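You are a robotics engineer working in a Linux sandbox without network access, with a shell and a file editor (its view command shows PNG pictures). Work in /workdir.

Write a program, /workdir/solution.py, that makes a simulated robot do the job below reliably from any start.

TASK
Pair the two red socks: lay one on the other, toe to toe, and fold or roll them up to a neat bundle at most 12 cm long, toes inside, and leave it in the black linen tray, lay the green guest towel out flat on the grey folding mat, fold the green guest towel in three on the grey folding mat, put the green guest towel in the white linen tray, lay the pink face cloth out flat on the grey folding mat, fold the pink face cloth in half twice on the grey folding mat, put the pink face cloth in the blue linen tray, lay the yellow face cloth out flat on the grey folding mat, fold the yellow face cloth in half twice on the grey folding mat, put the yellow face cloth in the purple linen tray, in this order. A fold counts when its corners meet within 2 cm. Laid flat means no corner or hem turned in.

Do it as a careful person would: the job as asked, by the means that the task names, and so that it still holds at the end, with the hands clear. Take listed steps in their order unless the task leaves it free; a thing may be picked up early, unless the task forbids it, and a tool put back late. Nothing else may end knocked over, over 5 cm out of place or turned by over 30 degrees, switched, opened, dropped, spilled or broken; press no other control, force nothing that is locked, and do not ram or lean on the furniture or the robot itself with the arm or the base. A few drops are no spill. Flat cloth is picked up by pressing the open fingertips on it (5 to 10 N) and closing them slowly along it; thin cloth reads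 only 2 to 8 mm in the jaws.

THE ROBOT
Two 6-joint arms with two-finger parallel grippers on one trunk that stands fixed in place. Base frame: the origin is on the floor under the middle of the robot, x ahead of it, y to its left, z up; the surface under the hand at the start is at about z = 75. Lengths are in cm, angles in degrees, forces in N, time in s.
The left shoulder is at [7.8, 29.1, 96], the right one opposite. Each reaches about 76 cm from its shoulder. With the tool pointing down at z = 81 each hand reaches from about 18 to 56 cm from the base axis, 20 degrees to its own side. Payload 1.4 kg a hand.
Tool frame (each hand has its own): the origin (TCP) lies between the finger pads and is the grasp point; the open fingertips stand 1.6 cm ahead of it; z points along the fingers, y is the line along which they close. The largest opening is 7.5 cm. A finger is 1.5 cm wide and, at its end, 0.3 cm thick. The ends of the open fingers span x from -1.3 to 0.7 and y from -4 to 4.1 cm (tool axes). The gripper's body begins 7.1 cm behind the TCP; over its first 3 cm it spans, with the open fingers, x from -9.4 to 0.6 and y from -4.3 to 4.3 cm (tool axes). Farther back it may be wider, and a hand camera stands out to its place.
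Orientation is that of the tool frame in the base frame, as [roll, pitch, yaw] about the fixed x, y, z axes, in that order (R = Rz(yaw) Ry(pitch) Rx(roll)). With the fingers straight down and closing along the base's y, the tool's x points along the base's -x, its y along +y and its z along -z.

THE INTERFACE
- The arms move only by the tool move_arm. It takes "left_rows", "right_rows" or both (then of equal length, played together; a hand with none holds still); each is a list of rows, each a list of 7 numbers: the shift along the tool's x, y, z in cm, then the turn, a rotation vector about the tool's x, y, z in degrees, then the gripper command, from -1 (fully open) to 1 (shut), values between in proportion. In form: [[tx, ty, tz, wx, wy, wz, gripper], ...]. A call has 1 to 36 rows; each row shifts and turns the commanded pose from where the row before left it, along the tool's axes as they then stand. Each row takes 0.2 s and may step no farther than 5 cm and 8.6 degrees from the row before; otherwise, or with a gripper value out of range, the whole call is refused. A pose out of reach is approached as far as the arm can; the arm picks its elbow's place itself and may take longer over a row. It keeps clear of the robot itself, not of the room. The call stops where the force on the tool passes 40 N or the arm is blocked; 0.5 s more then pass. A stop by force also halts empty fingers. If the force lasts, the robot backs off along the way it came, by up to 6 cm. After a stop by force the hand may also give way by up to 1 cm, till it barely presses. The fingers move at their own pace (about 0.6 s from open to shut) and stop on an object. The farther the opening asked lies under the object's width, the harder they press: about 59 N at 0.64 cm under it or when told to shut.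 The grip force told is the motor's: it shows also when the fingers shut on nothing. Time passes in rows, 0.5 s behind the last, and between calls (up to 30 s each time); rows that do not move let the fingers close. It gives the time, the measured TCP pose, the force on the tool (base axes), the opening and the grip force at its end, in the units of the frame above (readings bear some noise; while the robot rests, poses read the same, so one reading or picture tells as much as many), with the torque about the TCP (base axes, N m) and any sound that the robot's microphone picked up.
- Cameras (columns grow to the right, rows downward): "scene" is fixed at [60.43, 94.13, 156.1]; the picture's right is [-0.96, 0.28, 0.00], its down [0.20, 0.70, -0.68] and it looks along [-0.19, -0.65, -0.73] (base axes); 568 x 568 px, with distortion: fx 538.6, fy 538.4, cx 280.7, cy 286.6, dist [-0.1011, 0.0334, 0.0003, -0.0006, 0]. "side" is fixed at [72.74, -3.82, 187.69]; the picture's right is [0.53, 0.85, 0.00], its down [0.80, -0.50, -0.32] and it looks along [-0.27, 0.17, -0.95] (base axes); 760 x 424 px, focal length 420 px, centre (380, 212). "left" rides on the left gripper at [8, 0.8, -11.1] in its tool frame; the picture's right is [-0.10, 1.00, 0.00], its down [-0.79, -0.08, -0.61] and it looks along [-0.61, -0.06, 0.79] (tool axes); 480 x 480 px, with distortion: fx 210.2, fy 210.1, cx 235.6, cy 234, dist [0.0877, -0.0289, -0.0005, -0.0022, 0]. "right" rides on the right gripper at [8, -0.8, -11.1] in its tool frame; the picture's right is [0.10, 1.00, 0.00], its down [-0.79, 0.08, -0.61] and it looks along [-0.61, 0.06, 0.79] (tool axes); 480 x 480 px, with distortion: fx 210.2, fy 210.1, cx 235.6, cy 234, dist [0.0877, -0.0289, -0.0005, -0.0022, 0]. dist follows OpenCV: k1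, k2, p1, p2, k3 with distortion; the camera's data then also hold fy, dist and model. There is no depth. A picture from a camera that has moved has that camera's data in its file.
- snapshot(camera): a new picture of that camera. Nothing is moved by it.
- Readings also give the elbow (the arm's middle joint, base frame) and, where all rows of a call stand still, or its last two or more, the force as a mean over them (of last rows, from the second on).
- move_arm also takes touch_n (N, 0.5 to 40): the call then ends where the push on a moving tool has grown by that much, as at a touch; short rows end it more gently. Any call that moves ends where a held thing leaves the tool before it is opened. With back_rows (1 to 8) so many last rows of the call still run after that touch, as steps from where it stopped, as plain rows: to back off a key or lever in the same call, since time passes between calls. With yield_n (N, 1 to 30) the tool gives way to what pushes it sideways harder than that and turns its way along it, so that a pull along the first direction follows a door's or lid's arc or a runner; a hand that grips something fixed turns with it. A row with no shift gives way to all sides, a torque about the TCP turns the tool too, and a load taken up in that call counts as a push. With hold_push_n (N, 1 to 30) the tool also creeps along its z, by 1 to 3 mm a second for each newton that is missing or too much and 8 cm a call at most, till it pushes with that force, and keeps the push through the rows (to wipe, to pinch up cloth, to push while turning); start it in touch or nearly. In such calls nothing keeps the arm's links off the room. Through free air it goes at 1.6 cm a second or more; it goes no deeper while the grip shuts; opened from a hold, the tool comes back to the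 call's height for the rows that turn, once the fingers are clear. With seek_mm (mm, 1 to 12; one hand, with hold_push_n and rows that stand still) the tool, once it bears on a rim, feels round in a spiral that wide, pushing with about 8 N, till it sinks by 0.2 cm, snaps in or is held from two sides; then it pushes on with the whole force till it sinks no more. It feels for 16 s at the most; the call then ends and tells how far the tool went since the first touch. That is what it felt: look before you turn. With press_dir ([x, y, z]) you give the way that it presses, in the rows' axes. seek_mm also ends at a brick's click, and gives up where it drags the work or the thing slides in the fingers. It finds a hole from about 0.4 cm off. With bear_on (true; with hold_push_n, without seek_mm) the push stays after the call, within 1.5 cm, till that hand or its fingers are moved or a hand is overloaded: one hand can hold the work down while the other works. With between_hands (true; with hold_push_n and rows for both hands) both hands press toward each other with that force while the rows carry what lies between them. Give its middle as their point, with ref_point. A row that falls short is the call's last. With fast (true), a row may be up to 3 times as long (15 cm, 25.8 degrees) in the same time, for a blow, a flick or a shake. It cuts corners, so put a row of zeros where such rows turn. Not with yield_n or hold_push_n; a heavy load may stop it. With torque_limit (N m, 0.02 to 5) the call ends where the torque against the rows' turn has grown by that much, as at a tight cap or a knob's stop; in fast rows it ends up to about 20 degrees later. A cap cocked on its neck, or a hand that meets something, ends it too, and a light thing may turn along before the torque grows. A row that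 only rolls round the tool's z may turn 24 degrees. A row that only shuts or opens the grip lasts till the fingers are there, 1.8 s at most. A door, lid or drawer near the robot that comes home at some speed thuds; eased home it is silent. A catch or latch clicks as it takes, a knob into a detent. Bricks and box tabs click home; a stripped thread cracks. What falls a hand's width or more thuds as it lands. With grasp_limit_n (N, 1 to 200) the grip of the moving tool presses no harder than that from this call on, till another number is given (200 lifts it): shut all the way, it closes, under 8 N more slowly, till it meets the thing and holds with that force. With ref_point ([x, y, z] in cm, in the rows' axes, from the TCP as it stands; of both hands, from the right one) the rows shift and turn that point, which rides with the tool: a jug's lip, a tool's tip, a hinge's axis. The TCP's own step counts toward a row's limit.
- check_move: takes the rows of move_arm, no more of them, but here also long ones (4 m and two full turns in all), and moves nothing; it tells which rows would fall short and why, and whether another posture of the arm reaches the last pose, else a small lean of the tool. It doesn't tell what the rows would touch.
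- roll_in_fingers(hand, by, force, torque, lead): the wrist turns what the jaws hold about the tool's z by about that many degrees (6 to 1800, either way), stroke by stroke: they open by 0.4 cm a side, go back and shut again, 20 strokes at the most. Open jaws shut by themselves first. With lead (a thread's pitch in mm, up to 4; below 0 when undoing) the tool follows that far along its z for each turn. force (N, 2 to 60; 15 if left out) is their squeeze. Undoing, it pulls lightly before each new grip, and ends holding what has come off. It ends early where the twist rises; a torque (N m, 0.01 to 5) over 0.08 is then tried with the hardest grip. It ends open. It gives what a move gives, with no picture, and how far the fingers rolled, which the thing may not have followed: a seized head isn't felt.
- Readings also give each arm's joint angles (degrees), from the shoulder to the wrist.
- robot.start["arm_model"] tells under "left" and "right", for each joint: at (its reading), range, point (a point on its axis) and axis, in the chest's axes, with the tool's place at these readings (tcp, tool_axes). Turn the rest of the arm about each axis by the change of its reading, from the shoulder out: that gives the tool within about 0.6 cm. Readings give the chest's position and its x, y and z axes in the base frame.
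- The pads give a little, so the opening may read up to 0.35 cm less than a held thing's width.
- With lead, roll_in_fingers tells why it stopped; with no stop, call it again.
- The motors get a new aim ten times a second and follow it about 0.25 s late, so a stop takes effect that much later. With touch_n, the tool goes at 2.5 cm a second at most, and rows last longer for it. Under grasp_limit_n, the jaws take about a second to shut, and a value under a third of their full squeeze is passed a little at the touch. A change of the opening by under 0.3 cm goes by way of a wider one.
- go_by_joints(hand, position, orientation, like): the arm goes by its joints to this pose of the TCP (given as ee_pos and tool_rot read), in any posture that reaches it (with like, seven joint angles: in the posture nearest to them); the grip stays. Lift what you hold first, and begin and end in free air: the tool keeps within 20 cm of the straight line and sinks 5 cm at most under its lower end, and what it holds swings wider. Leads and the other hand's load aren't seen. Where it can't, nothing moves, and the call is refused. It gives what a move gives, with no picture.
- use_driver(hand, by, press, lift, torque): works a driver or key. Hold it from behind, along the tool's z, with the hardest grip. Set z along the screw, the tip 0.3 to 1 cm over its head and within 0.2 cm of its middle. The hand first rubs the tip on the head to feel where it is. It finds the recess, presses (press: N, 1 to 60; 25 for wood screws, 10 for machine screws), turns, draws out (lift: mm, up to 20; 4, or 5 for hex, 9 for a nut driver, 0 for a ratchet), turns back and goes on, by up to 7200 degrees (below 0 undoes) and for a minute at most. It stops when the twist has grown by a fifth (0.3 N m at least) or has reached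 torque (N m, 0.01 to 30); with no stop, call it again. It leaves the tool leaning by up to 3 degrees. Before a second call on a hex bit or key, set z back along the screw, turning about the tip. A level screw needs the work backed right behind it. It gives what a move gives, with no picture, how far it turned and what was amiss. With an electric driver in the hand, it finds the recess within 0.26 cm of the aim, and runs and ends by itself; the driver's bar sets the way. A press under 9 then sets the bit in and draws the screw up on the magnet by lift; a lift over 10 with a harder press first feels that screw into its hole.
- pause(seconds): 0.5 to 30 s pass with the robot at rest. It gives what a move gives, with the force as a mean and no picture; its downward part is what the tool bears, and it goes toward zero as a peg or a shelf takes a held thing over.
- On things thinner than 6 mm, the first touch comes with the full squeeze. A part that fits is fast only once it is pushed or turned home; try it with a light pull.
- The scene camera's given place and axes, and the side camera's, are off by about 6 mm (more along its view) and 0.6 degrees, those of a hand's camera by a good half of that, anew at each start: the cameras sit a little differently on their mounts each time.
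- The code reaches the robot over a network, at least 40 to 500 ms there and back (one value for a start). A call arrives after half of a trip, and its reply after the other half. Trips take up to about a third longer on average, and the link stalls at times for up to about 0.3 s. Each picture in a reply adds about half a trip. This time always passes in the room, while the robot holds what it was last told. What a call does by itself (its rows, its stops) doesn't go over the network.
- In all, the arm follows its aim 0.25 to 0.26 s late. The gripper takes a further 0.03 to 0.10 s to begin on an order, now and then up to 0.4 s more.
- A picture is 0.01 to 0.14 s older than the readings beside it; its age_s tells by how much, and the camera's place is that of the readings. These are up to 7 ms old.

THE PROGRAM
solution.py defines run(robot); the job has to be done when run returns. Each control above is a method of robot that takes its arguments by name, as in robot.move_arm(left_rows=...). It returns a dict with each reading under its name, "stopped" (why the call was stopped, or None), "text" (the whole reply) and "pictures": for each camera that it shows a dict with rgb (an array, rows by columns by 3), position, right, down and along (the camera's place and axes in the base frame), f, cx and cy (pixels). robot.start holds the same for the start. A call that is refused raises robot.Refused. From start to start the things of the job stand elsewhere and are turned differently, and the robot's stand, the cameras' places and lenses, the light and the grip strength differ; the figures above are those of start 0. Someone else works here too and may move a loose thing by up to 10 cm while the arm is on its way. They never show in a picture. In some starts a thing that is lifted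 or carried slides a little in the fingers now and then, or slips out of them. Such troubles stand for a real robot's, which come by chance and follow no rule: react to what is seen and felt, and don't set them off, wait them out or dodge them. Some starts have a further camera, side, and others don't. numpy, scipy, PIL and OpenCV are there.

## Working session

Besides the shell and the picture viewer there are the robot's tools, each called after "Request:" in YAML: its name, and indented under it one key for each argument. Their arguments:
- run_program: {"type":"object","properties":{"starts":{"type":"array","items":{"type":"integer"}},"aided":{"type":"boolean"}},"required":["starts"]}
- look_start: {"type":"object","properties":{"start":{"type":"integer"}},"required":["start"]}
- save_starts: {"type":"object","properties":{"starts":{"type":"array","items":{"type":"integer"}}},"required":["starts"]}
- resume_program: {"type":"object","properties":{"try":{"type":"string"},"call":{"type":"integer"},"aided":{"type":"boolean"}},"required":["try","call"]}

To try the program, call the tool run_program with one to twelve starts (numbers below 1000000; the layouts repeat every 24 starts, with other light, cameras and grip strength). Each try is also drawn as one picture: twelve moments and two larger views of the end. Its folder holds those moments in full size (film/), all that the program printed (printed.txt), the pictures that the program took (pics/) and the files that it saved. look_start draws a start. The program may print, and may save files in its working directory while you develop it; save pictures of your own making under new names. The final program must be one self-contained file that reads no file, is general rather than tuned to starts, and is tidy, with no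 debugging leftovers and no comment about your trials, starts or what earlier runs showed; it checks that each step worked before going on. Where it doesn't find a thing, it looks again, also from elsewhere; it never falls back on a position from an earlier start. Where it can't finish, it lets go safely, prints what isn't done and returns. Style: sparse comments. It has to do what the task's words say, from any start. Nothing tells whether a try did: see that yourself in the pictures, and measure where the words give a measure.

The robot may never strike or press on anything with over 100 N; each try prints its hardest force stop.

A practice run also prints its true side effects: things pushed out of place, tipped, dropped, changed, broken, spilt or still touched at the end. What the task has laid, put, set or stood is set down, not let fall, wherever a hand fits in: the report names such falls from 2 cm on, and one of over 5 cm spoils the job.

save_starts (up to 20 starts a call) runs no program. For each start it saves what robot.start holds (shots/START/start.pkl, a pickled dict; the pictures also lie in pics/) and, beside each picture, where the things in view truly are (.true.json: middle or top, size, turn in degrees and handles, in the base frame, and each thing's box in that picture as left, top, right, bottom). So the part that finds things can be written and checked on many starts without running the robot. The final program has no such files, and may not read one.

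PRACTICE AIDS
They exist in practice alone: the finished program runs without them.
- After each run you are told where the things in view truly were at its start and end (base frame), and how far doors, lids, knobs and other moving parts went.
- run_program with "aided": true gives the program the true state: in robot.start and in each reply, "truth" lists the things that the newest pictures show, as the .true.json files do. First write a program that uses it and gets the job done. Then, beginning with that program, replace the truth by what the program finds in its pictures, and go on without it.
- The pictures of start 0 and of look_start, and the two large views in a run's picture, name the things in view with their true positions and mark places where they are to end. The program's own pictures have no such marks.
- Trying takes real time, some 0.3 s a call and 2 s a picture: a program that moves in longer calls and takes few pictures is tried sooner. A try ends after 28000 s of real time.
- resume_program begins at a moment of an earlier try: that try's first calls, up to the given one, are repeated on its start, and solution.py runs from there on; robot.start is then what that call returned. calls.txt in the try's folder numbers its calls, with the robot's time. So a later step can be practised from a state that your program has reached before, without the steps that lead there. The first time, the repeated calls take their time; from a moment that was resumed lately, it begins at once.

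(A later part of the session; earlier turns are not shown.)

```bash
cd /workdir; cat src/a_base.py src/f_hands.py
```

```text
import functools
import itertools
import math
import re

import cv2
import numpy as np
from scipy import ndimage, spatial
from scipy.spatial.transform import Rotation

HANDS = ("left", "right")
SIDE = {"left": 1.0, "right": -1.0}
UP = np.array([0.0, 0.0, 1.0])
OPEN, SHUT = -1.0, 1.0


class Failed(Exception):
    """The job can't be finished."""


class Upset(Exception):
    """The piece didn't come out as it should and has to be begun again."""


# ---------------------------------------------------------------- geometry

def vec(*a):
    return np.array(a, float)


def norm(v):
    return float(np.linalg.norm(v))


def unit(v):
    return np.asarray(v, float) / (norm(v) + 1e-12)


def at(xy, z):
    return vec(xy[0], xy[1], z)


def perp(v):
    return vec(-v[1], v[0])


def heading(v):
    return math.degrees(math.atan2(v[1], v[0]))


def toward(deg):
    return vec(math.cos(math.radians(deg)), math.sin(math.radians(deg)))


def wrap(deg, period=360.0):
    return (deg + period / 2) % period - period / 2


def rot(rotvec_deg):
    return cv2.Rodrigues(np.radians(np.asarray(rotvec_deg, float)))[0]


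def rotvec(R):
    return np.degrees(Rotation.from_matrix(R).as_rotvec())


def tool_frame(yaw, lean=0.0):
    """Fingers down, camera looking along `yaw`; `lean` swings the fingers that way."""
    angles = np.stack(np.broadcast_arrays(yaw, -np.asarray(lean)), -1)
    return Rotation.from_euler("ZY", angles, degrees=True).as_matrix() * [-1, 1, -1]


def tipped(way, deg):
    """The turn that swings fingers that point down by `deg` toward the level direction `way`."""
    return Rotation.from_rotvec(raised(np.asarray(way)[..., ::-1] * [deg, -deg], 0.0), degrees=True).as_matrix()


def raised(pts, z):
    pts = np.asarray(pts, float)
    return np.concatenate([pts[..., :2], np.full(pts.shape[:-1] + (1,), z)], -1)


def rectangle(centre, yaw, size):
    u, v = toward(yaw) * size[0] / 2, toward(yaw + 90) * size[1] / 2
    return np.array([u + v, v - u, -u - v, u - v]) + centre


# ---------------------------------------------------------------- arm

SHOULDER_Z, UPPER, FORE, WRIST, FINGER, CRANK, TIP = 96.0, 26.4, (24.5, 6.0), 7.4, 16.63, 4.4, 1.6
LIMITS = np.array([[-145, 170], [-85, 115], [31, 172], [-85, 85], [5, 175], [-114, 114]], float)
PLATE = vec(15.4, 41.5, 85.5)  # how far the robot's base plate reaches in x, y and z

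# the hand as balls in tool axes: place, radius toward the robot's body, radius toward the other arm, lowest height
HAND_BALLS = np.array([(x, s * y, *rest) for x, y, *rest in (
    (0, 2.5, 0.5, 2.7, 1.7, 70), (-1, 3.5, -4, 4.0, 2.0, 77.3),
    (-1.8, 3.5, -8.6, 3.3, 1.7, 79.5), (-7, 3.5, -8.6, 4.7, 1.7, 79.5)) for s in (1, -1)]
    + [(-4.4, 0, -13, 4.2, 3.5, 81), (3, 0, -12, 2.4, 2.0, 79.5), (8, 0, -11.5, 2.9, 2.2, 79.7)])
LINK_RADII = (5.0, 4.8, 5.9, 3.8, 4.0, 5.0, 7.2, 5.2, 5.8, 4.8)
OUTER_RADII, RADII = np.r_[HAND_BALLS[:, 3], LINK_RADII], np.r_[HAND_BALLS[:, 4], LINK_RADII]


def arm_base(hand):
    return vec(6.0, 30.0 * SIDE[hand])


def forward(hand, q):
    """TCP, tool axes and the centres of the arm's balls, for one set of joint angles or many."""
    s, j = SIDE[hand], np.radians(q).T[..., None]
    az, lift, pitch = -s * j[0], j[1] + j[2] - math.pi / 2, j[1] + j[2] + j[3] - math.pi / 2
    out = np.concatenate([np.cos(az), np.sin(az), 0 * az], -1)
    shoulder = at(arm_base(hand), SHOULDER_Z) + 2 * out
    elbow = shoulder + UPPER * (np.sin(j[1]) * out + np.cos(j[1]) * UP)
    wrist = elbow + np.cos(lift) * (FORE[0] * out + FORE[1] * UP) + np.sin(lift) * (FORE[1] * out - FORE[0] * UP)
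    centre = wrist + WRIST * (np.cos(pitch) * out - np.sin(pitch) * UP)
    R = (Rotation.from_euler("ZYZ", np.concatenate([az, pitch, s * (j[4] - math.pi / 2)], -1))
         * Rotation.from_euler("XY", np.concatenate([-s * j[5], 0 * az + math.pi / 2], -1))).as_matrix()
    p = centre + R @ vec(CRANK, 0, FINGER)
    links = ([centre, centre + 4.5 * (np.sin(pitch) * out + np.cos(pitch) * UP)]
             + [wrist + t * (elbow - wrist) for t in (0, 0.25, 0.5, 0.75, 1)]
             + [shoulder + t * (elbow - shoulder) for t in (0.75, 0.25, 0.5)])
    return p, R, np.concatenate([p[..., None, :] + HAND_BALLS[:, :3] @ R.swapaxes(-1, -2), np.stack(links, -2)], -2)


def inverse(hand, p, R):
    """Joint angles with the elbow up, for one pose or many; beyond the arm's length the elbow overstretches."""
    s, fore = SIDE[hand], math.hypot(*FORE)
    (yx, yy, yz), (zx, zy, zz) = R[..., 1].T, R[..., 2].T
    cx, cy, cz = (p - FINGER * R[..., 2] - CRANK * R[..., 0] - at(arm_base(hand), SHOULDER_Z)).T
    az = np.arctan2(cy, cx)
    ca, sa = np.cos(az), np.sin(az)
    pitch, swing = np.arctan2(-zz, zx * ca + zy * sa), np.arcsin(0.999999 * (zy * ca - zx * sa))
    cp, sp = np.cos(pitch), np.sin(pitch)
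    r, h = np.hypot(cx, cy) - 2.0 - WRIST * cp, cz + WRIST * sp
    far = np.hypot(r, h)
    d = np.minimum(np.maximum(far, 2.0), UPPER + fore - 1e-3)
    q2 = np.arctan2(r, h) - np.arccos((UPPER ** 2 + d * d - fore ** 2) / (2 * UPPER * d))
    q3 = np.arccos((d * d - UPPER ** 2 - fore ** 2) / (2 * UPPER * fore)) + math.atan2(FORE[1], FORE[0])
    out = yx * ca + yy * sa
    roll = np.arctan2(out * sp + yz * cp, (yy * ca - yx * sa) * np.cos(swing) - (out * cp - yz * sp) * np.sin(swing))
    return np.degrees([-s * az, q2, q3 - 0.1 * (far - d), pitch - q2 - q3 + math.pi / 2,
                       math.pi / 2 + s * swing, -s * roll]).T


def body_gap(hand, pts):
    """Room left between the hand and the robot's plate, its mast or the upper arm."""
    own = pts[:, :len(HAND_BALLS)]
    over = np.abs(own) - PLATE
    gaps = [np.linalg.norm(np.maximum(over, 0), axis=-1) + np.minimum(over.max(-1), 0),
            np.linalg.norm(own[..., :2], axis=-1) - 5.0,
            np.linalg.norm(own - pts[:, -1:], axis=-1) - 4.5,
            np.linalg.norm(own - at(arm_base(hand), SHOULDER_Z - 2), axis=-1) - 6.0]
    return (np.min(gaps, 0) - HAND_BALLS[:, 3]).min(1)


def arm_gaps(a, b):
    """Room between the arms, for every pose of one with every pose of the other."""
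    d = spatial.distance.cdist(a.reshape(-1, 3), b.reshape(-1, 3)).reshape(len(a), len(RADII), len(b), len(RADII))
    return ((d - RADII[:, None, None]).min(1) - RADII).min(-1)
# ---------------------------------------------------------------- handling cloth

HOVER = 4.0
EMPTY_GAP = 0.09
FINGER_EDGES = np.array([(0.7, 0.3, 0), (-1.3, 0.3, 0), (0.7, 1.1, -2.7), (-2.6, 1.1, -2.7)])  # at its tip and at a rim's height
TRAY_SIZES = {"black": (16.0, 16.0), "white": (30.0, 17.2), "blue": (15.8, 15.8), "purple": (15.8, 15.8)}


def spaced(points, step=7.0):
    """The polyline after its first point, with no leg longer than `step`."""
    return [p for a, b in zip(points, points[1:]) for p in np.linspace(a, b, math.ceil(norm(b - a) / step + 1e-6) + 1)[1:]]


def cheapest(plans):
    return min(plans, key=lambda plan: plan[0])


class Spot:
    """Where to pinch: one finger lands on `point`, on so many layers, the other `opening` farther toward the heading
    `out`, which may be missed by `give` degrees. The cloth there is to go to `ends`, turned by `turn`, and flipped if
    `over`. The outer finger dips by `dip` degrees, to get under the cloth's edge."""

    def __init__(self, point, out, give, opening, layers=1, dip=4.0, ends=None, turn=0.0, over=False):
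        self.point, self.out, self.give, self.opening, self.dip = point, out, give, opening, dip
        self.layers = layers  #DEV
        self.ends, self.turn, self.over = point if ends is None else ends, turn, over
        self.gap, self.drop = opening / math.cos(math.radians(dip)), opening / 2 * math.tan(math.radians(dip))
        self.height = max(self.drop, 0.45 * layers - 0.1 - self.drop)

    def spin(self, out):
        """How far a hand that closed along `out` has to turn."""
        return self.turn - (out - self.out) * (2 if self.over else 1)

    def choices(self, hand, crowding):
        """Fingertip places, axes, costs and closing headings."""
        off, side, lean = (a.ravel() for a in np.meshgrid(
            np.linspace(-self.give, self.give, 2 * math.ceil(self.give / 12) + 1), (90, -90),
            (0, 7, -7, 14, -14, 21, -21, 27, 32, 37, 41)))
        out = self.out + off
        yaw, ways = out + side, np.c_[np.cos(np.radians(out)), np.sin(np.radians(out))]
        tips, Rs = raised(self.point + ways * self.opening / 2, MAT_Z + self.height), tipped(-ways, self.dip) @ tool_frame(yaw, lean)
        fingers = np.concatenate([(FINGER_EDGES + (0, self.gap / 2, 0)) * (1, s, 1) for s in (1, -1)])
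        twist = wrap(yaw - heading(self.point - arm_base(hand)))
        later = twist + self.spin(out) + heading(self.point - arm_base(hand)) - heading(self.ends - arm_base(hand))
        cost = (0.5 * (off / max(self.give, 12)) ** 2 + (lean / 35) ** 2 + (twist / 200) ** 2
                + (np.maximum(np.abs(later) - 95, 0) / 40) ** 2 + crowding((tips[:, None] + fingers @ Rs.swapaxes(1, 2))[..., :2]))
        return tips, Rs, cost, out


class Grip:
    """How a hand takes hold of a spot."""

    def __init__(self, spot, tip, axes, out):
        self.spot, self.tip, self.axes, self.out = spot, tip, axes, out
        self.ends, self.yaw = spot.ends, heading(-perp(axes[:2, 1]))

    def turned(self, share):
        """Upright axes after that share of the turn that the spot asks for."""
        return tool_frame(self.yaw + share * self.spot.spin(self.out))


class Hands(Rig):
    """Looks at cloth and trays, pinches cloth and lets it go."""

    def __init__(self, robot):
        super().__init__(robot)
        self.trays = {colour: Tray(colour, size) for colour, size in TRAY_SIZES.items()}
        self.looks, self.other_cloth, self.missed, self.doubts = {h: 0 for h in HANDS}, [], [], 0

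    def on_mat(self, x, y):
        return self.world.x[:2] + toward(self.world.x[2]) * x + toward(self.world.x[2] + 90) * y

    def overhang(self, pts):
        rel = (pts - self.world.x[:2]) @ rot([0, 0, self.world.x[2]])[:2, :2]
        return (np.abs(rel) - np.array(MAT_SIZE) / 2).max(-1)

    def found_trays(self):
        return [tray for tray in self.trays.values() if tray.centre is not None]

    def tray_room(self, pts):
        return np.min([np.full(pts.shape[:-1], 99.0)] + [tray.beyond(pts) for tray in self.found_trays()], 0)

    def crowding(self, fingers):
        """The cost of putting fingers down, for many sets of points on them."""
        room = self.tray_room(fingers)
        cost = BLOCKED * ((room.min(1) < 0.6) & (room.max(1) > -1.1))
        for patch in self.other_cloth:
            cost = cost + 8.0 * (patch.at(fingers, cv2.dilate(patch.value, np.ones((5, 5)))) > 0.3).any(1)
        return cost

    # looking

    def get_bearings(self):
        """Finds the mat, which the cameras are set by, and the trays."""
        pictures = self.robot.start["pictures"]
        if self.world.find_mat([self.mask_arms(View("scene", pictures["scene"]))]) < 0.25:
            self.travel({})
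            pictures = {name: self.robot.snapshot(camera=name)["pictures"][name] for name in ("scene",) + HANDS}
            if self.world.find_mat([self.mask_arms(View(*item)) for item in pictures.items()]) < 0.12:
                raise Failed("can't find the grey folding mat")
        views = [self.view_of(name, pictures[name], tips=name in HANDS) for name in ("scene",) + HANDS]
        for tray in self.trays.values():
            self.spot_tray(tray, views[:1])

    def viewpoint(self, pts):
        """The hand and pose that show these places best."""
        yaw, lean, z = (a.ravel() for a in np.meshgrid(np.arange(-150, 151, 15.0), (0, 6, 12, 19, 27, 36), (104, 101, 97)))
        Rs, ahead = tool_frame(yaw, lean), np.c_[np.cos(np.radians(yaw)), np.sin(np.radians(yaw))]
        camera = Rs @ vec(8, 0, -11.1 - TIP)
        near, far = ((z - TIP + camera[:, 2] - MAT_Z) * np.tan(np.radians(lean + a)) for a in (-7, 28))
        across = ahead[:, ::-1] * [-1, 1]
        u, v = ahead @ pts.T, across @ pts.T
        place = (ahead * (u.max(1) + u.min(1) - near - far)[:, None] + across * (v.max(1) + v.min(1))[:, None]) / 2
        tips = np.c_[place - camera[:, :2], z - TIP]
        cost = 0.25 * np.maximum(np.ptp(u, axis=1) - (far - near), 0) + (lean / 20) ** 2 + (104 - z) / 20
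        options = []
        for h in HANDS:
            turn = np.degrees(np.arccos(np.clip(((Rs * self.aim(h)[1]).sum((1, 2)) - 1) / 2, -1, 1)))
            effort = turn / 300 + np.linalg.norm(tips - self.aim(h)[0], axis=1) / 120
            total, chosen = self.choose({h: (tips, Rs, cost + effort)})
            options.append((total, h, tip_pose(tips[chosen[h]], Rs[chosen[h]])))
        return min(options, key=lambda o: o[0])[1:]

    def view_over(self, pts):
        hand, pose = self.viewpoint(pts)
        self.travel({hand: pose})
        self.looks[hand] += 1
        return self.look(hand, tips=self.looks[hand] < 3 and self.gap(hand) > 7.3)

    def sweep(self):
        """Ever more views of the table: the fixed camera's, then those of the hands from above."""
        views = [self.look("scene")]
        yield views
        for shift in ((0, 0), (26, 18), (26, -18), (0, -34), (0, 42), (30, 40)):
            views.append(self.view_over(rectangle(self.on_mat(*shift), 0, (26, 36))))
            yield views

    def spot_tray(self, tray, views):
        score, *place = tray.locate(views, self.on_mat(12, 25), 42)
        if score > 0.2:
            tray.centre, tray.yaw = place
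        return score > 0.2

    def find_tray(self, colour):
        tray, views = self.trays[colour], self.sweep()
        while True:
            for _ in range(2 * (tray.centre is not None)):
                before, view = tray.centre, self.view_over(tray.corners(3))
                seen = tray.update([view])
                self.robot.keep("tray", [view]); self.robot.say("tray", colour, seen, tray.centre, tray.yaw, self.robot.tray_error(tray))  #DEV
                if not seen:
                    break
                if norm(tray.centre - before) < 5:
                    return tray
            if not any(self.spot_tray(tray, more) for more in views):
                raise Failed(f"can't find the {colour} linen tray")

    def search(self, colour):
        """Pieces of that colour anywhere on the table."""
        middle = self.on_mat(8, 8)
        for views in self.sweep():
            found = [o for o in Patch(views, colour, middle, 58, CLOTH_Z + 1, 0.5).outlines(20)
                     if 12 < o.centre[0] < 82 and o.centre[1] < middle[1] + 52]
            if found:
                return found
        raise Failed(f"can't find anything {colour}")

    def survey(self, colour, around=None, z=CLOTH_Z):
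        """Whole outlines of the pieces of that colour, looked for first around the given places."""
        for attempt in range(3):
            if around is None or attempt:
                found = self.search(colour)
                around = np.concatenate([o.pts for o in found if o.area > 0.3 * found[0].area])
            views, centre, focus = [], (around.max(0) + around.min(0)) / 2, around
            for _ in range(3):
                views.append(self.view_over(focus))
                found = Patch(views, colour, centre, 40, z).outlines()
                found = [o for o in found if o.area > 0.25 * found[0].area and o.distance(around).min() < 20]
                hidden = [o.hidden for o in found if len(o.hidden) > 3]
                if not hidden:
                    break
                focus = np.concatenate([h + d for h in hidden for d in rectangle(vec(0, 0), 0, (10, 10))])
            if found:
                self.other_cloth = [Patch(views, c, centre, 40, CLOTH_Z, 0.5) for c in CLOTH_COLOURS if c != colour]
                for tray in self.found_trays():
                    if tray.beyond(found[0].pts).min() < 8:
                        tray.update(views, 0.4)
                self.robot.keep(colour, views, found)  #DEV
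                return found
        raise Failed(f"can't get a look at anything {colour}")

    # pinching

    def misses(self, point):
        return sum(norm(point - p) < 4.5 for p in self.missed)

    def plan_pinch(self, spots):
        """The cost, and each hand's grip."""
        choices = {h: spot.choices(h, self.crowding) for h, spot in spots.items()}
        cost, chosen = self.choose({h: c[:3] for h, c in choices.items()}, rise=HOVER)
        return cost, {h: Grip(spots[h], choices[h][0][i], choices[h][1][i], choices[h][3][i]) for h, i in chosen.items()}

    def reach_down(self, outline, grips, hover):
        """Sets the open fingers down after a close look at each spot. False if the cloth has moved or they are stopped."""
        if self.travel({h: tip_pose(g.tip + hover * UP, g.axes) for h, g in grips.items()}):
            self.missed += [g.spot.point for g in grips.values()]
            return False
        downs, patch = {}, outline.patch
        for h, g in grips.items():
            close = Patch([self.look(h, own=False)], patch.colour, g.tip[:2], 8, patch.z)
            shift, off = patch.shift_to(close, g.tip[:2])
            self.robot.keep("close", close.views); self.robot.say("close", h, shift, off, "yaw/lean", g.yaw, math.degrees(math.acos(min(1, -g.axes[2, 2]))))  #DEV
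            if off > 0.15 or norm(shift) > 2.7:
                shift, self.doubts = 0 * shift, self.doubts + 1
                if self.doubts < 3:
                    return False
            self.command[h], g.ends = self.reading(h), g.spot.ends + shift * g.spot.over
            downs[h] = [(*tip_pose(g.tip + at(shift, hover * t), g.axes), jaws(g.spot.gap)) for t in (0.75, 0.47, 0.2, 0)]
        self.doubts = 0
        if self.play(downs):
            self.missed += [g.spot.point for g in grips.values()]
            self.let_go(grips)
            return False
        self.robot.say("down", *[x for h in grips for x in (self.tip(h), self.force(h))])  #DEV
        return True

    def bear_down(self, tracks, push, **options):
        """Plays tracks that press on the cloth, and notes where that has left the hands."""
        why = self.play(tracks, hold_push_n=push, **options)
        for h in tracks:
            p = self.reading(h)[0]
            self.command[h] = at((p + self.command[h][0]) / 2, p[2] - 0.4), self.command[h][1]
        return why

    def pinch(self, outline, grips, hover=HOVER):
        """Takes the grips; the outer finger sweeps the edge up against the inner one. False, with open hands, if missed."""
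        if not self.reach_down(outline, grips, hover):
            return False
        tracks, shares = {}, np.r_[0, 0, 0, 0, np.linspace(0.2, 1, 5), 1, 1, 1]
        for h, g in grips.items():
            (p, R), grip = self.aim(h), self.grip[h]
            anchor = self.robot.vary("anchor", 0.0, 0.6, 1.0, 1.3) if g.spot.dip > 6 else self.robot.vary("anchor1", 0.0, 0.8) * (g.spot.dip > 0)
            sweep = at(-toward(g.out) * anchor * g.spot.opening / 2, -g.spot.drop)
            tracks[h] = [(p + sweep * a, R, grip + (SHUT - grip) * b) for a, b in zip(shares[1:], shares)]
        why = self.bear_down(tracks, self.robot.vary("push", 4.0, 7.0), grasp_limit_n=self.robot.vary("squeeze", 8.0, 14.0))
        for h, g in grips.items():
            g.tip = self.tip(h)
        self.robot.pinched(grips)  #DEV
        if not why and self.holding(grips):
            self.missed = []
            return True
        self.missed += [g.spot.point for h, g in grips.items() if why or not self.holding([h])]
        self.let_go(grips)
        return False

    def stroke(self, outline, point, shift, layers, push, across=None, opening=2.0):
        """Presses both fingertips on the top layer and slides it by `shift`."""
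        across = perp(unit(shift)) if across is None else across
        spot = Spot(point - across * opening / 2, heading(across), 24, opening, layers, 0.0)
        cost, grips = cheapest([self.plan_pinch({h: spot}) for h in HANDS])
        if cost < BLOCKED and self.reach_down(outline, grips, HOVER + 1):
            steps = np.r_[0, 0, np.linspace(0, 1, 2 + math.ceil(norm(shift) / 0.4)), 1]
            self.bear_down({h: [(self.aim(h)[0] + at(shift, 0) * t, self.aim(h)[1], self.grip[h]) for t in steps] for h in grips}, push)
            self.robot.say("stroked", *[x for h in grips for x in (self.tip(h), self.force(h))])  #DEV
            self.let_go(grips, 0.0)

    def holding(self, hands):
        return all(self.grip[h] > 0.9 and self.gap(h) > EMPTY_GAP for h in hands)

    def let_go(self, hands, opening=3.0, away=None, rise=5.0):
        """Opens the fingers, draws each hand `away` level with the cloth, and lifts it."""
        paths, grips = {}, {}
        for h in hands:
            (p, R), shift = self.aim(h), away[h] if away else vec(0, 0)
            paths[h] = [(p + TIP * R[:, 2] + at(shift * a, rise * b), R) for a, b in ((0.5, 0), (1, 0.06), (1, 0.3), (1, 0.65), (1, 1))]
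            grips[h] = min(self.grip[h], jaws(opening + self.gap(h) * (self.grip[h] > 0.9)))
        ways = self.route(paths)[1]
        self.play({h: [(*pose, grips[h]) for pose in [self.aim(h)] * 2 + ways[h]] for h in hands}, onward=2)

    def stand_down(self):
        """Sets down whatever is still held and takes the hands out of the way."""
        for h in HANDS:
            if self.holding([h]):
                tip, place = self.tip(h), self.on_mat(0, 12 * SIDE[h])
                way = [tip, at(tip, max(tip[2], CRUISE_Z)), at(place, CRUISE_Z), at(place, MAT_Z + 3)]
                way = way if self.overhang(tip[:2]) > 0 else [tip, at(tip, MAT_Z + 3)]
                self.go(self.route({h: [(p, self.aim(h)[1]) for p in spaced(way)]})[1], 2.0, onward=4)
            if self.grip[h] > 0.9 or self.tip(h)[2] < CRUISE_Z - 5:
                self.let_go([h], 7.0)
        self.travel({})
```

```bash
cd /workdir; cat src/h_fold.py
```

```text
# ---------------------------------------------------------------- folding and putting away

INSET = 2.2  # from a corner along the edge to the fingers


def arcs(grips, height, arc, count=9):
    """For each grip the way over to where it ends, `height` above the mat."""
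    paths = {}
    for h, g in grips.items():
        way = at(g.ends, MAT_Z + height) - g.tip
        paths[h] = [(g.tip + way * (1 - math.cos(t)) / 2 + UP * arc * norm(way) / 2 * math.sin(t), g.turned(t / math.pi))
                    for t in np.linspace(0, math.pi, count + 1)[1:]]
    return paths


def handle(quad, way, bias=(0, 0)):
    """A point on the side that faces `way`, off its middle by the share `bias` of its length, and the outward normal."""
    k = side_facing(quad, way)
    a, b = np.roll(quad, -k, 0)[:2]
    return (a + b) / 2 + (b - a) * (unit(b - a) @ bias), outward(quad)[k]


class Folder(Spreader):
    """Folds linen and lays it into its tray."""

    def edge_spot(self, edge, out, layers, skew=0.0, give=12, deeper=0.0, **more):
        """A spot on a straight edge; thick edges need a deeper bite and a lower outer finger."""
        bite, lip, dip = 1.9 + deeper + 0.5 * self.misses(edge), 1.0, 4.0
        if layers > 1:
            bite, lip = bite + self.robot.vary("bite", 0.4, 0.75) * (layers - 1), self.robot.vary("lip", 0.6, 1.1)
            dip += self.robot.vary("dip", 5.0, 9.0, 14.0) * (layers - 1) ** 0.6
        return Spot(edge - bite * out, heading(out) + skew, give, bite + lip, layers, dip, **more)

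    def plan_over(self, spots):
        """Cost and grips for turning these spots over, with either hand at each."""
        plans = []
        for hands in (HANDS, HANDS[::-1]):
            cost, grips = self.plan_pinch(dict(zip(hands, spots)))
            plans.append((cost if cost >= BLOCKED else cost + self.route(arcs(grips, 1.2, 0.6, 3))[0], grips))
        return cheapest(plans)

    def plan_fold(self, quad, k, past, tuck=0.0):
        """Cost, grips and outward heading for laying the corners of side k `past` those across from them.
        The corner farther from the left arm is set in by `tuck`."""
        (a, b, c, d), out, plans = np.roll(quad, -k, 0), outward(quad)[k], []
        farther = np.sign(norm(a - arm_base("left")) - norm(b - arm_base("left")))
        for inset in (INSET, 3.5, 5.0):
            spots = []
            for s, corner, goal in ((1, a, d), (-1, b, c)):
                edge = corner + s * inset * unit(b - a)
                spot = self.edge_spot(edge, out, 1, -10 * s, 17, turn=20 * s, over=True)
                spot.ends = goal + s * (inset + tuck * (s == farther)) * unit(c - d) + (edge - spot.point) - past * out
                spots.append(spot)
            cost, grips = self.plan_over(spots)
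            plans.append((cost + 1.5 * (inset - INSET), grips, out))
            if not BLOCKED < cost < 2.5 * BLOCKED:
                break
        return cheapest(plans)

    def plan_narrow_fold(self, quad, way, bias, past):
        """The same for one hand and the short, double side that faces `way`."""
        (edge, out), goal = handle(quad, way, bias), handle(quad, -way, bias)[0]
        spot = self.edge_spot(edge, out, 2, over=True)
        spot.ends = goal + (edge - spot.point) - past * out
        return (*self.plan_over([spot]), out)

    def turn_over(self, outline, grips, height, arc, away=0.0):
        if not self.pinch(outline, grips):
            return False
        paths = arcs(grips, height, arc)
        self.carry(paths, 2.5)
        self.robot.say("over", *[x for h in grips for x in (self.tip(h) - paths[h][-1][0], self.force(h), self.gap(h))]); self.robot.extra_look(grips)  #DEV
        self.let_go(grips, away={h: away * unit(g.ends - g.tip[:2]) for h, g in grips.items()})
        return True

    def inspect(self, linen, around, size, layers, stage):
        """The piece's outline, if it is a neat rectangle of that size."""
        outline = self.survey(linen.colour, around, CLOTH_Z + 0.25 * (layers - 1))[0]
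        quad = outline.quad()
        neat = outline.misfit(quad) < 1.2 + self.slack and off_square(quad, size) < 1.8 + self.slack
        neat = self.robot.note(stage, linen, outline, neat, size=size)  #DEV
        if not neat:
            raise Upset(f"the {linen.name} lies askew")
        return outline

    def fold(self, linen, outline, plan, act, layers, sizes, stage):
        """Makes the fold that `plan` finds for the piece's corners. Returns the outline and the way the crease faces."""
        self.robot.fresh()  #DEV
        for _ in range(4):
            cost, grips, crease = plan(outline.quad())
            self.robot.planned(stage, linen, outline, cost, grips, crease)  #DEV
            if cost >= BLOCKED:
                break
            if act(outline, grips):
                return self.inspect(linen, self.bound(grips, crease, sizes[1]), sizes[1], layers[1], stage), crease
            outline = self.inspect(linen, outline.pts, sizes[0], layers[0], "again")
        raise Upset(f"can't get hold of the {linen.name}")

    def bound(self, grips, crease, size):
        """Roughly where a piece lies after a fold."""
        return rectangle(np.mean([g.ends for g in grips.values()], 0) + 3 * crease, heading(crease), (min(size) + 3, max(size)))

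    def fold_in_four(self, linen, outline):
        """Returns the outline, its size and layers, and a function that finds where to lift it."""
        whole, half, quarter = (np.divide(linen.size, parts) for parts in ((1, 1), (1, 2), (2, 2)))

        def first(quad):
            plans = [self.plan_fold(quad, k, self.robot.vary("past", 0.5, 1.0), self.robot.vary("tuck", 0.0, 1.2)) for k in range(4)]
            return min(plans, key=lambda plan: plan[0] - plan[2][0])

        def second(quad):
            bias = -crease * self.robot.vary("place", 0.0, 0.2)
            plans = [self.plan_narrow_fold(quad, s * perp(crease), bias, self.robot.vary("past", 0.3, 1.0)) for s in (1, -1)]
            return min(plans, key=lambda plan: plan[0] + 2 * unit(arm_base("left") - quad.mean(0)) @ plan[2])

        def handles(quad):
            by = self.robot.vary("by", "mid", "near", "corner", "hem", "spine", "knot")
            if by in ("corner", "knot"):
                s = 1 if by == "knot" else -1
                return [(quad[(quad @ (s * (spine + crease))).argmax()], unit(s * (spine + crease)), 1.2 * (s < 0))]
            way, bias = {"mid": (-spine, 0 * crease), "near": (-spine, -0.22 * crease), "hem": (-crease, -0.15 * spine), "spine": (spine, 0 * crease)}[by]
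            return [(*handle(quad, way, bias), 0.0)]

        outline, crease = self.fold(linen, outline, first, lambda *a: self.turn_over(*a, 1.8, self.robot.vary("arc", 0.55, 0.8), self.robot.vary("away", 0, 1.5)),
                                    (1, 2), (whole, half), "half")
        outline, spine = self.fold(linen, outline, second, lambda *a: self.turn_over(*a, self.robot.vary("end", 1.9, 2.6), self.robot.vary("arc", 0.6, 0.9), self.robot.vary("away", 0, 1.5)),
                                   (2, 4), (half, quarter), "quarter")
        return outline, quarter, 4, handles

    def plan_lift(self, quad, k):
        """Cost and grips for taking side k by its corners to turn it across the robot's front, and the way to the robot."""
        (a, b), out, plans = np.roll(quad, -k, 0)[:2], outward(quad)[k], []
        for hands, skew, inset in itertools.product((HANDS, HANDS[::-1]), (10, 30), (INSET, 3.5)):
            over, spots = hands[0] == "left", {}
            turn = wrap(self.world.x[2] + 180 * over - heading(out))
            for h, s, corner in zip(hands, (1, -1), (a, b)):
                spots[h] = self.edge_spot(corner + s * inset * unit(b - a), out, 1, -skew * s, 12 + skew / 2, over=over,
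                                          ends=self.berth(21, 10)[:2] + (0, 10 * SIDE[h]), turn=turn + 2 * skew * s * over)
            cost, grips = self.plan_pinch(spots)
            plans.append((cost + skew / 30 + 1.5 * (inset - INSET), grips, -toward(self.world.x[2])))
        return cheapest(plans)

    def far_end(self, linen, guess, ahead):
        """The middle of the piece's end that faces `ahead`, and its outward normal, seen while the hands are full."""
        views = [self.look(name, **({"own": False} if name in HANDS else {})) for name in HANDS + ("scene",)]
        patch, steps = Patch(views, linen.colour, guess, 16), np.arange(-7, 7, 0.1)
        rays = guess + np.arange(-9, 9.1, 0.5)[:, None, None] * perp(ahead) + steps[:, None] * ahead
        value = patch.at(rays)
        hit = (value[:, :-8] > 0.3) & (value[:, 4:-4] > 0) & (value[:, 5:-3] <= 0) & (value[:, 8:] < -0.3)
        pts = np.array([ray[4 + np.flatnonzero(hits)[-1]] for ray, hits in zip(rays, hit) if hits.any()])
        self.robot.keep("end", views, edge=pts); self.robot.say("far end", len(pts))  #DEV
        if len(pts) < 8:
            return guess, ahead
        for _ in range(2):
            mid, along = line_through(pts)
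            off = np.abs(cross(along, pts - mid))
            pts = pts[off <= max(0.3, np.quantile(off, 0.75))]
        along = along if np.ptp(pts @ along) > 9 else perp(ahead)
        return meeting((mid, along), (guess, ahead)), -perp(along)

    def lay_doubled(self, linen, outline, grips):
        """Lifts the towel by one end, lays it down toward the robot and brings that end back over a third of it."""
        if not self.pinch(outline, grips):
            return False
        length, ahead = linen.size[0], toward(self.world.x[2])
        span = norm(grips["left"].spot.point - grips["right"].spot.point) - self.robot.vary("loose", 0.2, 0.8)
        far = self.berth(span, 0)[:2] + 10.5 * ahead

        def way(*stops):
            return [at(far - back * ahead, MAT_Z + height) for back, height in stops]

        self.hoist(grips, *way((0, length)), span)
        down = spaced(way((0, length), (0, length - 2.5), (26, 11.5)), 5) + way((26.5, 10.3), (23.5, 8.8), (20.5, 7), (18, 4.7))
        self.carry(self.abreast(grips, down, span), 3.0)
        end, out = self.far_end(linen, far, ahead)
        turn = wrap(heading(out) - heading(ahead))
        goal = end - out * (self.robot.vary("reach", 13.6, 14.4) + 1.9)
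        self.robot.say("doubling", end - far, turn, self.gap("left"), self.gap("right")); self.robot.landed(linen, end, far, turn)  #DEV
        self.carry({h: [(at(goal + perp(out) * SIDE[h] * span / 2 - out * back, MAT_Z + height), rot([0, 0, turn]) @ g.turned(1))
                        for back, height in ((0.8, 3.2), (0, 1.8))] for h, g in grips.items()}, 1.5)
        self.let_go(grips, away={h: out * self.robot.vary("away", 0, 1.5) for h in HANDS})
        return True

    def fold_in_three(self, linen, outline):
        whole, part, third = (np.multiply(linen.size, (share, 1)) for share in (1, 2 / 3, 1 / 3))

        def first(quad):
            return cheapest([self.plan_lift(quad, k) for k in np.argsort(sides(quad))[:2]])

        def second(quad):
            return self.plan_fold(quad, side_facing(quad, -crease), self.robot.vary("past", 0.0, 0.7))

        def handles(quad):
            by = self.robot.vary("by", "end", "end", "flap", "spine")
            return [(*handle(quad, way), 0.0) for way in {"end": (perp(crease), -perp(crease)), "flap": (crease,), "spine": (-crease,)}[by]]

        outline, crease = self.fold(linen, outline, first, functools.partial(self.lay_doubled, linen), (1, 2), (whole, part), "part")
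        outline, _ = self.fold(linen, outline, second, lambda *a: self.turn_over(*a, 2.3, self.robot.vary("arc", 0.55, 0.8), self.robot.vary("away", 0, 1.5)),
                               (2, 3), (part, third), "third")
        return outline, third, 3, handles

    def plan_stow(self, quad, handles, layers, tray):
        """Cost, grips, the heading along which to lay the piece into the tray, and how much of it hangs."""
        plans, k = [], sides(quad).argmax()
        lie = heading(quad[(k + 1) % 4] - quad[k] + quad[(k + 2) % 4] - quad[(k + 3) % 4])
        for (edge, out, deeper), side in itertools.product(handles, range(0, 4, 1 + (tray.size[0] > tray.size[1]))):
            shortest = wrap(tray.yaw + 90 * side - lie)
            for h, turn in itertools.product(HANDS, (shortest, shortest - math.copysign(360, shortest))):
                spot, way = self.edge_spot(edge, out, layers, deeper=deeper, turn=turn), heading(out) + turn
                spot.ends = tray.centre + rot([0, 0, turn])[:2, :2] @ (spot.point - quad.mean(0)) + 0.5 * toward(way)
                if abs(turn) < 230 and norm(spot.ends - arm_base(h)) < 70:
                    cost, grips = self.plan_pinch({h: spot})
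                    R, hang = grips[h].turned(1), ((spot.point - quad) @ out).max()
                    cost += 2 * self.route({h: [(at(spot.ends - toward(way) * hang, MAT_Z + hang + 5), R),
                                                (at(spot.ends, MAT_Z + 1.5), R)]})[0]
                    plans.append((cost + abs(turn) / 180, grips, way, hang))
        return cheapest(plans + [(99.0, None, 0.0, 0.0)])

    def moved_tray(self, hand, tray):
        """How far the tray has been turned, if it was moved, judged from the hand that hovers over it and the fixed camera."""
        centre, yaw = tray.centre, tray.yaw
        views = [self.look(hand), self.look("scene")]
        seen = tray.update(views)
        self.robot.keep("recheck", views); self.robot.say("recheck", seen, tray.centre - centre, self.robot.tray_error(tray))  #DEV
        if not seen or norm(tray.centre - centre) < 2.5:
            tray.centre, tray.yaw = centre, yaw
        return wrap(tray.yaw - yaw, 90)

    def lay_in(self, grips, tray, way, hang, layers):
        """Peels the piece off the mat, carries it hanging and lays it into the tray, trailing."""
        (h, grip), = grips.items()
        back, top = at(toward(grip.out + 180), 0), MAT_Z + hang + 5.5
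        drag, ends = self.robot.vary("drag", 0.0, 1.5) + hang / 25, grip.ends - tray.centre
        peel = self.robot.vary("peel", 0.85, 0.3)
        up = [grip.tip + (peel * back + UP) * hang * t for t in (0.3, 0.6, 0.9)]
        over = spaced([up[-1], at(up[-1], top), at(grip.ends - toward(way) * (hang + drag - 1), top)])
        shares = np.r_[[0] * len(up), np.linspace(0, 1, len(over))]
        self.carry({h: [(p, grip.turned(t)) for p, t in zip(up + over, shares)]}, 3.5)
        turn = self.moved_tray(h, tray)
        ahead, R = at(toward(way + turn), 0), rot([0, 0, turn]) @ grip.turned(1)
        R2 = tipped(ahead[:2], -self.robot.vary("tilt", 0, 30)) @ R
        end = at(tray.centre, MAT_Z + 0.6 + 0.25 * layers) + rot([0, 0, turn]) @ at(ends, 0)
        run, fall = ahead * (hang + drag - 1), UP * (hang - 1)
        down = [(at(end - run, top), R)] + [(end - run * (1 - t - 0.3 * t * (1 - t)) + fall * (1 - t + 0.3 * t * (1 - t)),
                                             between((end, R), (end, R2), t)[1]) for t in np.linspace(0, 1, 6)]
        self.carry({h: down}, 2.0)
        self.robot.say("in", self.tip(h) - end, self.force(h), self.gap(h)); self.robot.extra_look(grips)  #DEV
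        self.let_go(grips, self.robot.vary("open", 2.0, 3.5))

    def stow(self, linen, outline, size, layers, handles):
        tray = self.find_tray(linen.tray)
        self.robot.fresh()  #DEV
        for _ in range(4):
            quad = outline.quad()
            cost, grips, way, hang = self.plan_stow(quad, handles(quad), layers, tray)
            if cost >= BLOCKED:
                self.robot.say('blocked', cost, self.robot.V)  #DEV
                cost, grips, way, hang = self.plan_stow(quad, [(*handle(quad, out), 0.0) for out in outward(quad)], layers, tray)
                self.robot.V["by"] = (0, "any")  #DEV
            self.robot.planned("stow", linen, outline, cost, grips, toward(way))  #DEV
            if cost >= 2 * BLOCKED:
                raise Failed(f"can't bring the {linen.name} to the {linen.tray} linen tray")
            if self.pinch(outline, grips):
                self.lay_in(grips, tray, way, hang, layers)
                outline = self.inspect(linen, tray.corners(), size, layers, "stowed")
                if tray.beyond(outline.pts).max() < 1.0 + self.slack:
                    return
                break
            outline = self.inspect(linen, outline.pts, size, layers, "again")
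        raise Upset(f"the {linen.name} isn't in its tray")

    def do_linen(self, linen):
        fold = self.fold_in_three if linen.size[0] > linen.size[1] else self.fold_in_four
        for attempt, self.slack in enumerate((0.0, 0.0, 0.0, 0.3, 0.6, 1.0)):
            try:
                return self.stow(linen, *fold(linen, self.lay_out(linen, attempt > 0)))
            except Upset as upset:
                self.robot.say("UPSET", upset)  #DEV
                self.stand_down()
        raise Failed(f"the {linen.name} won't fold neatly")
```

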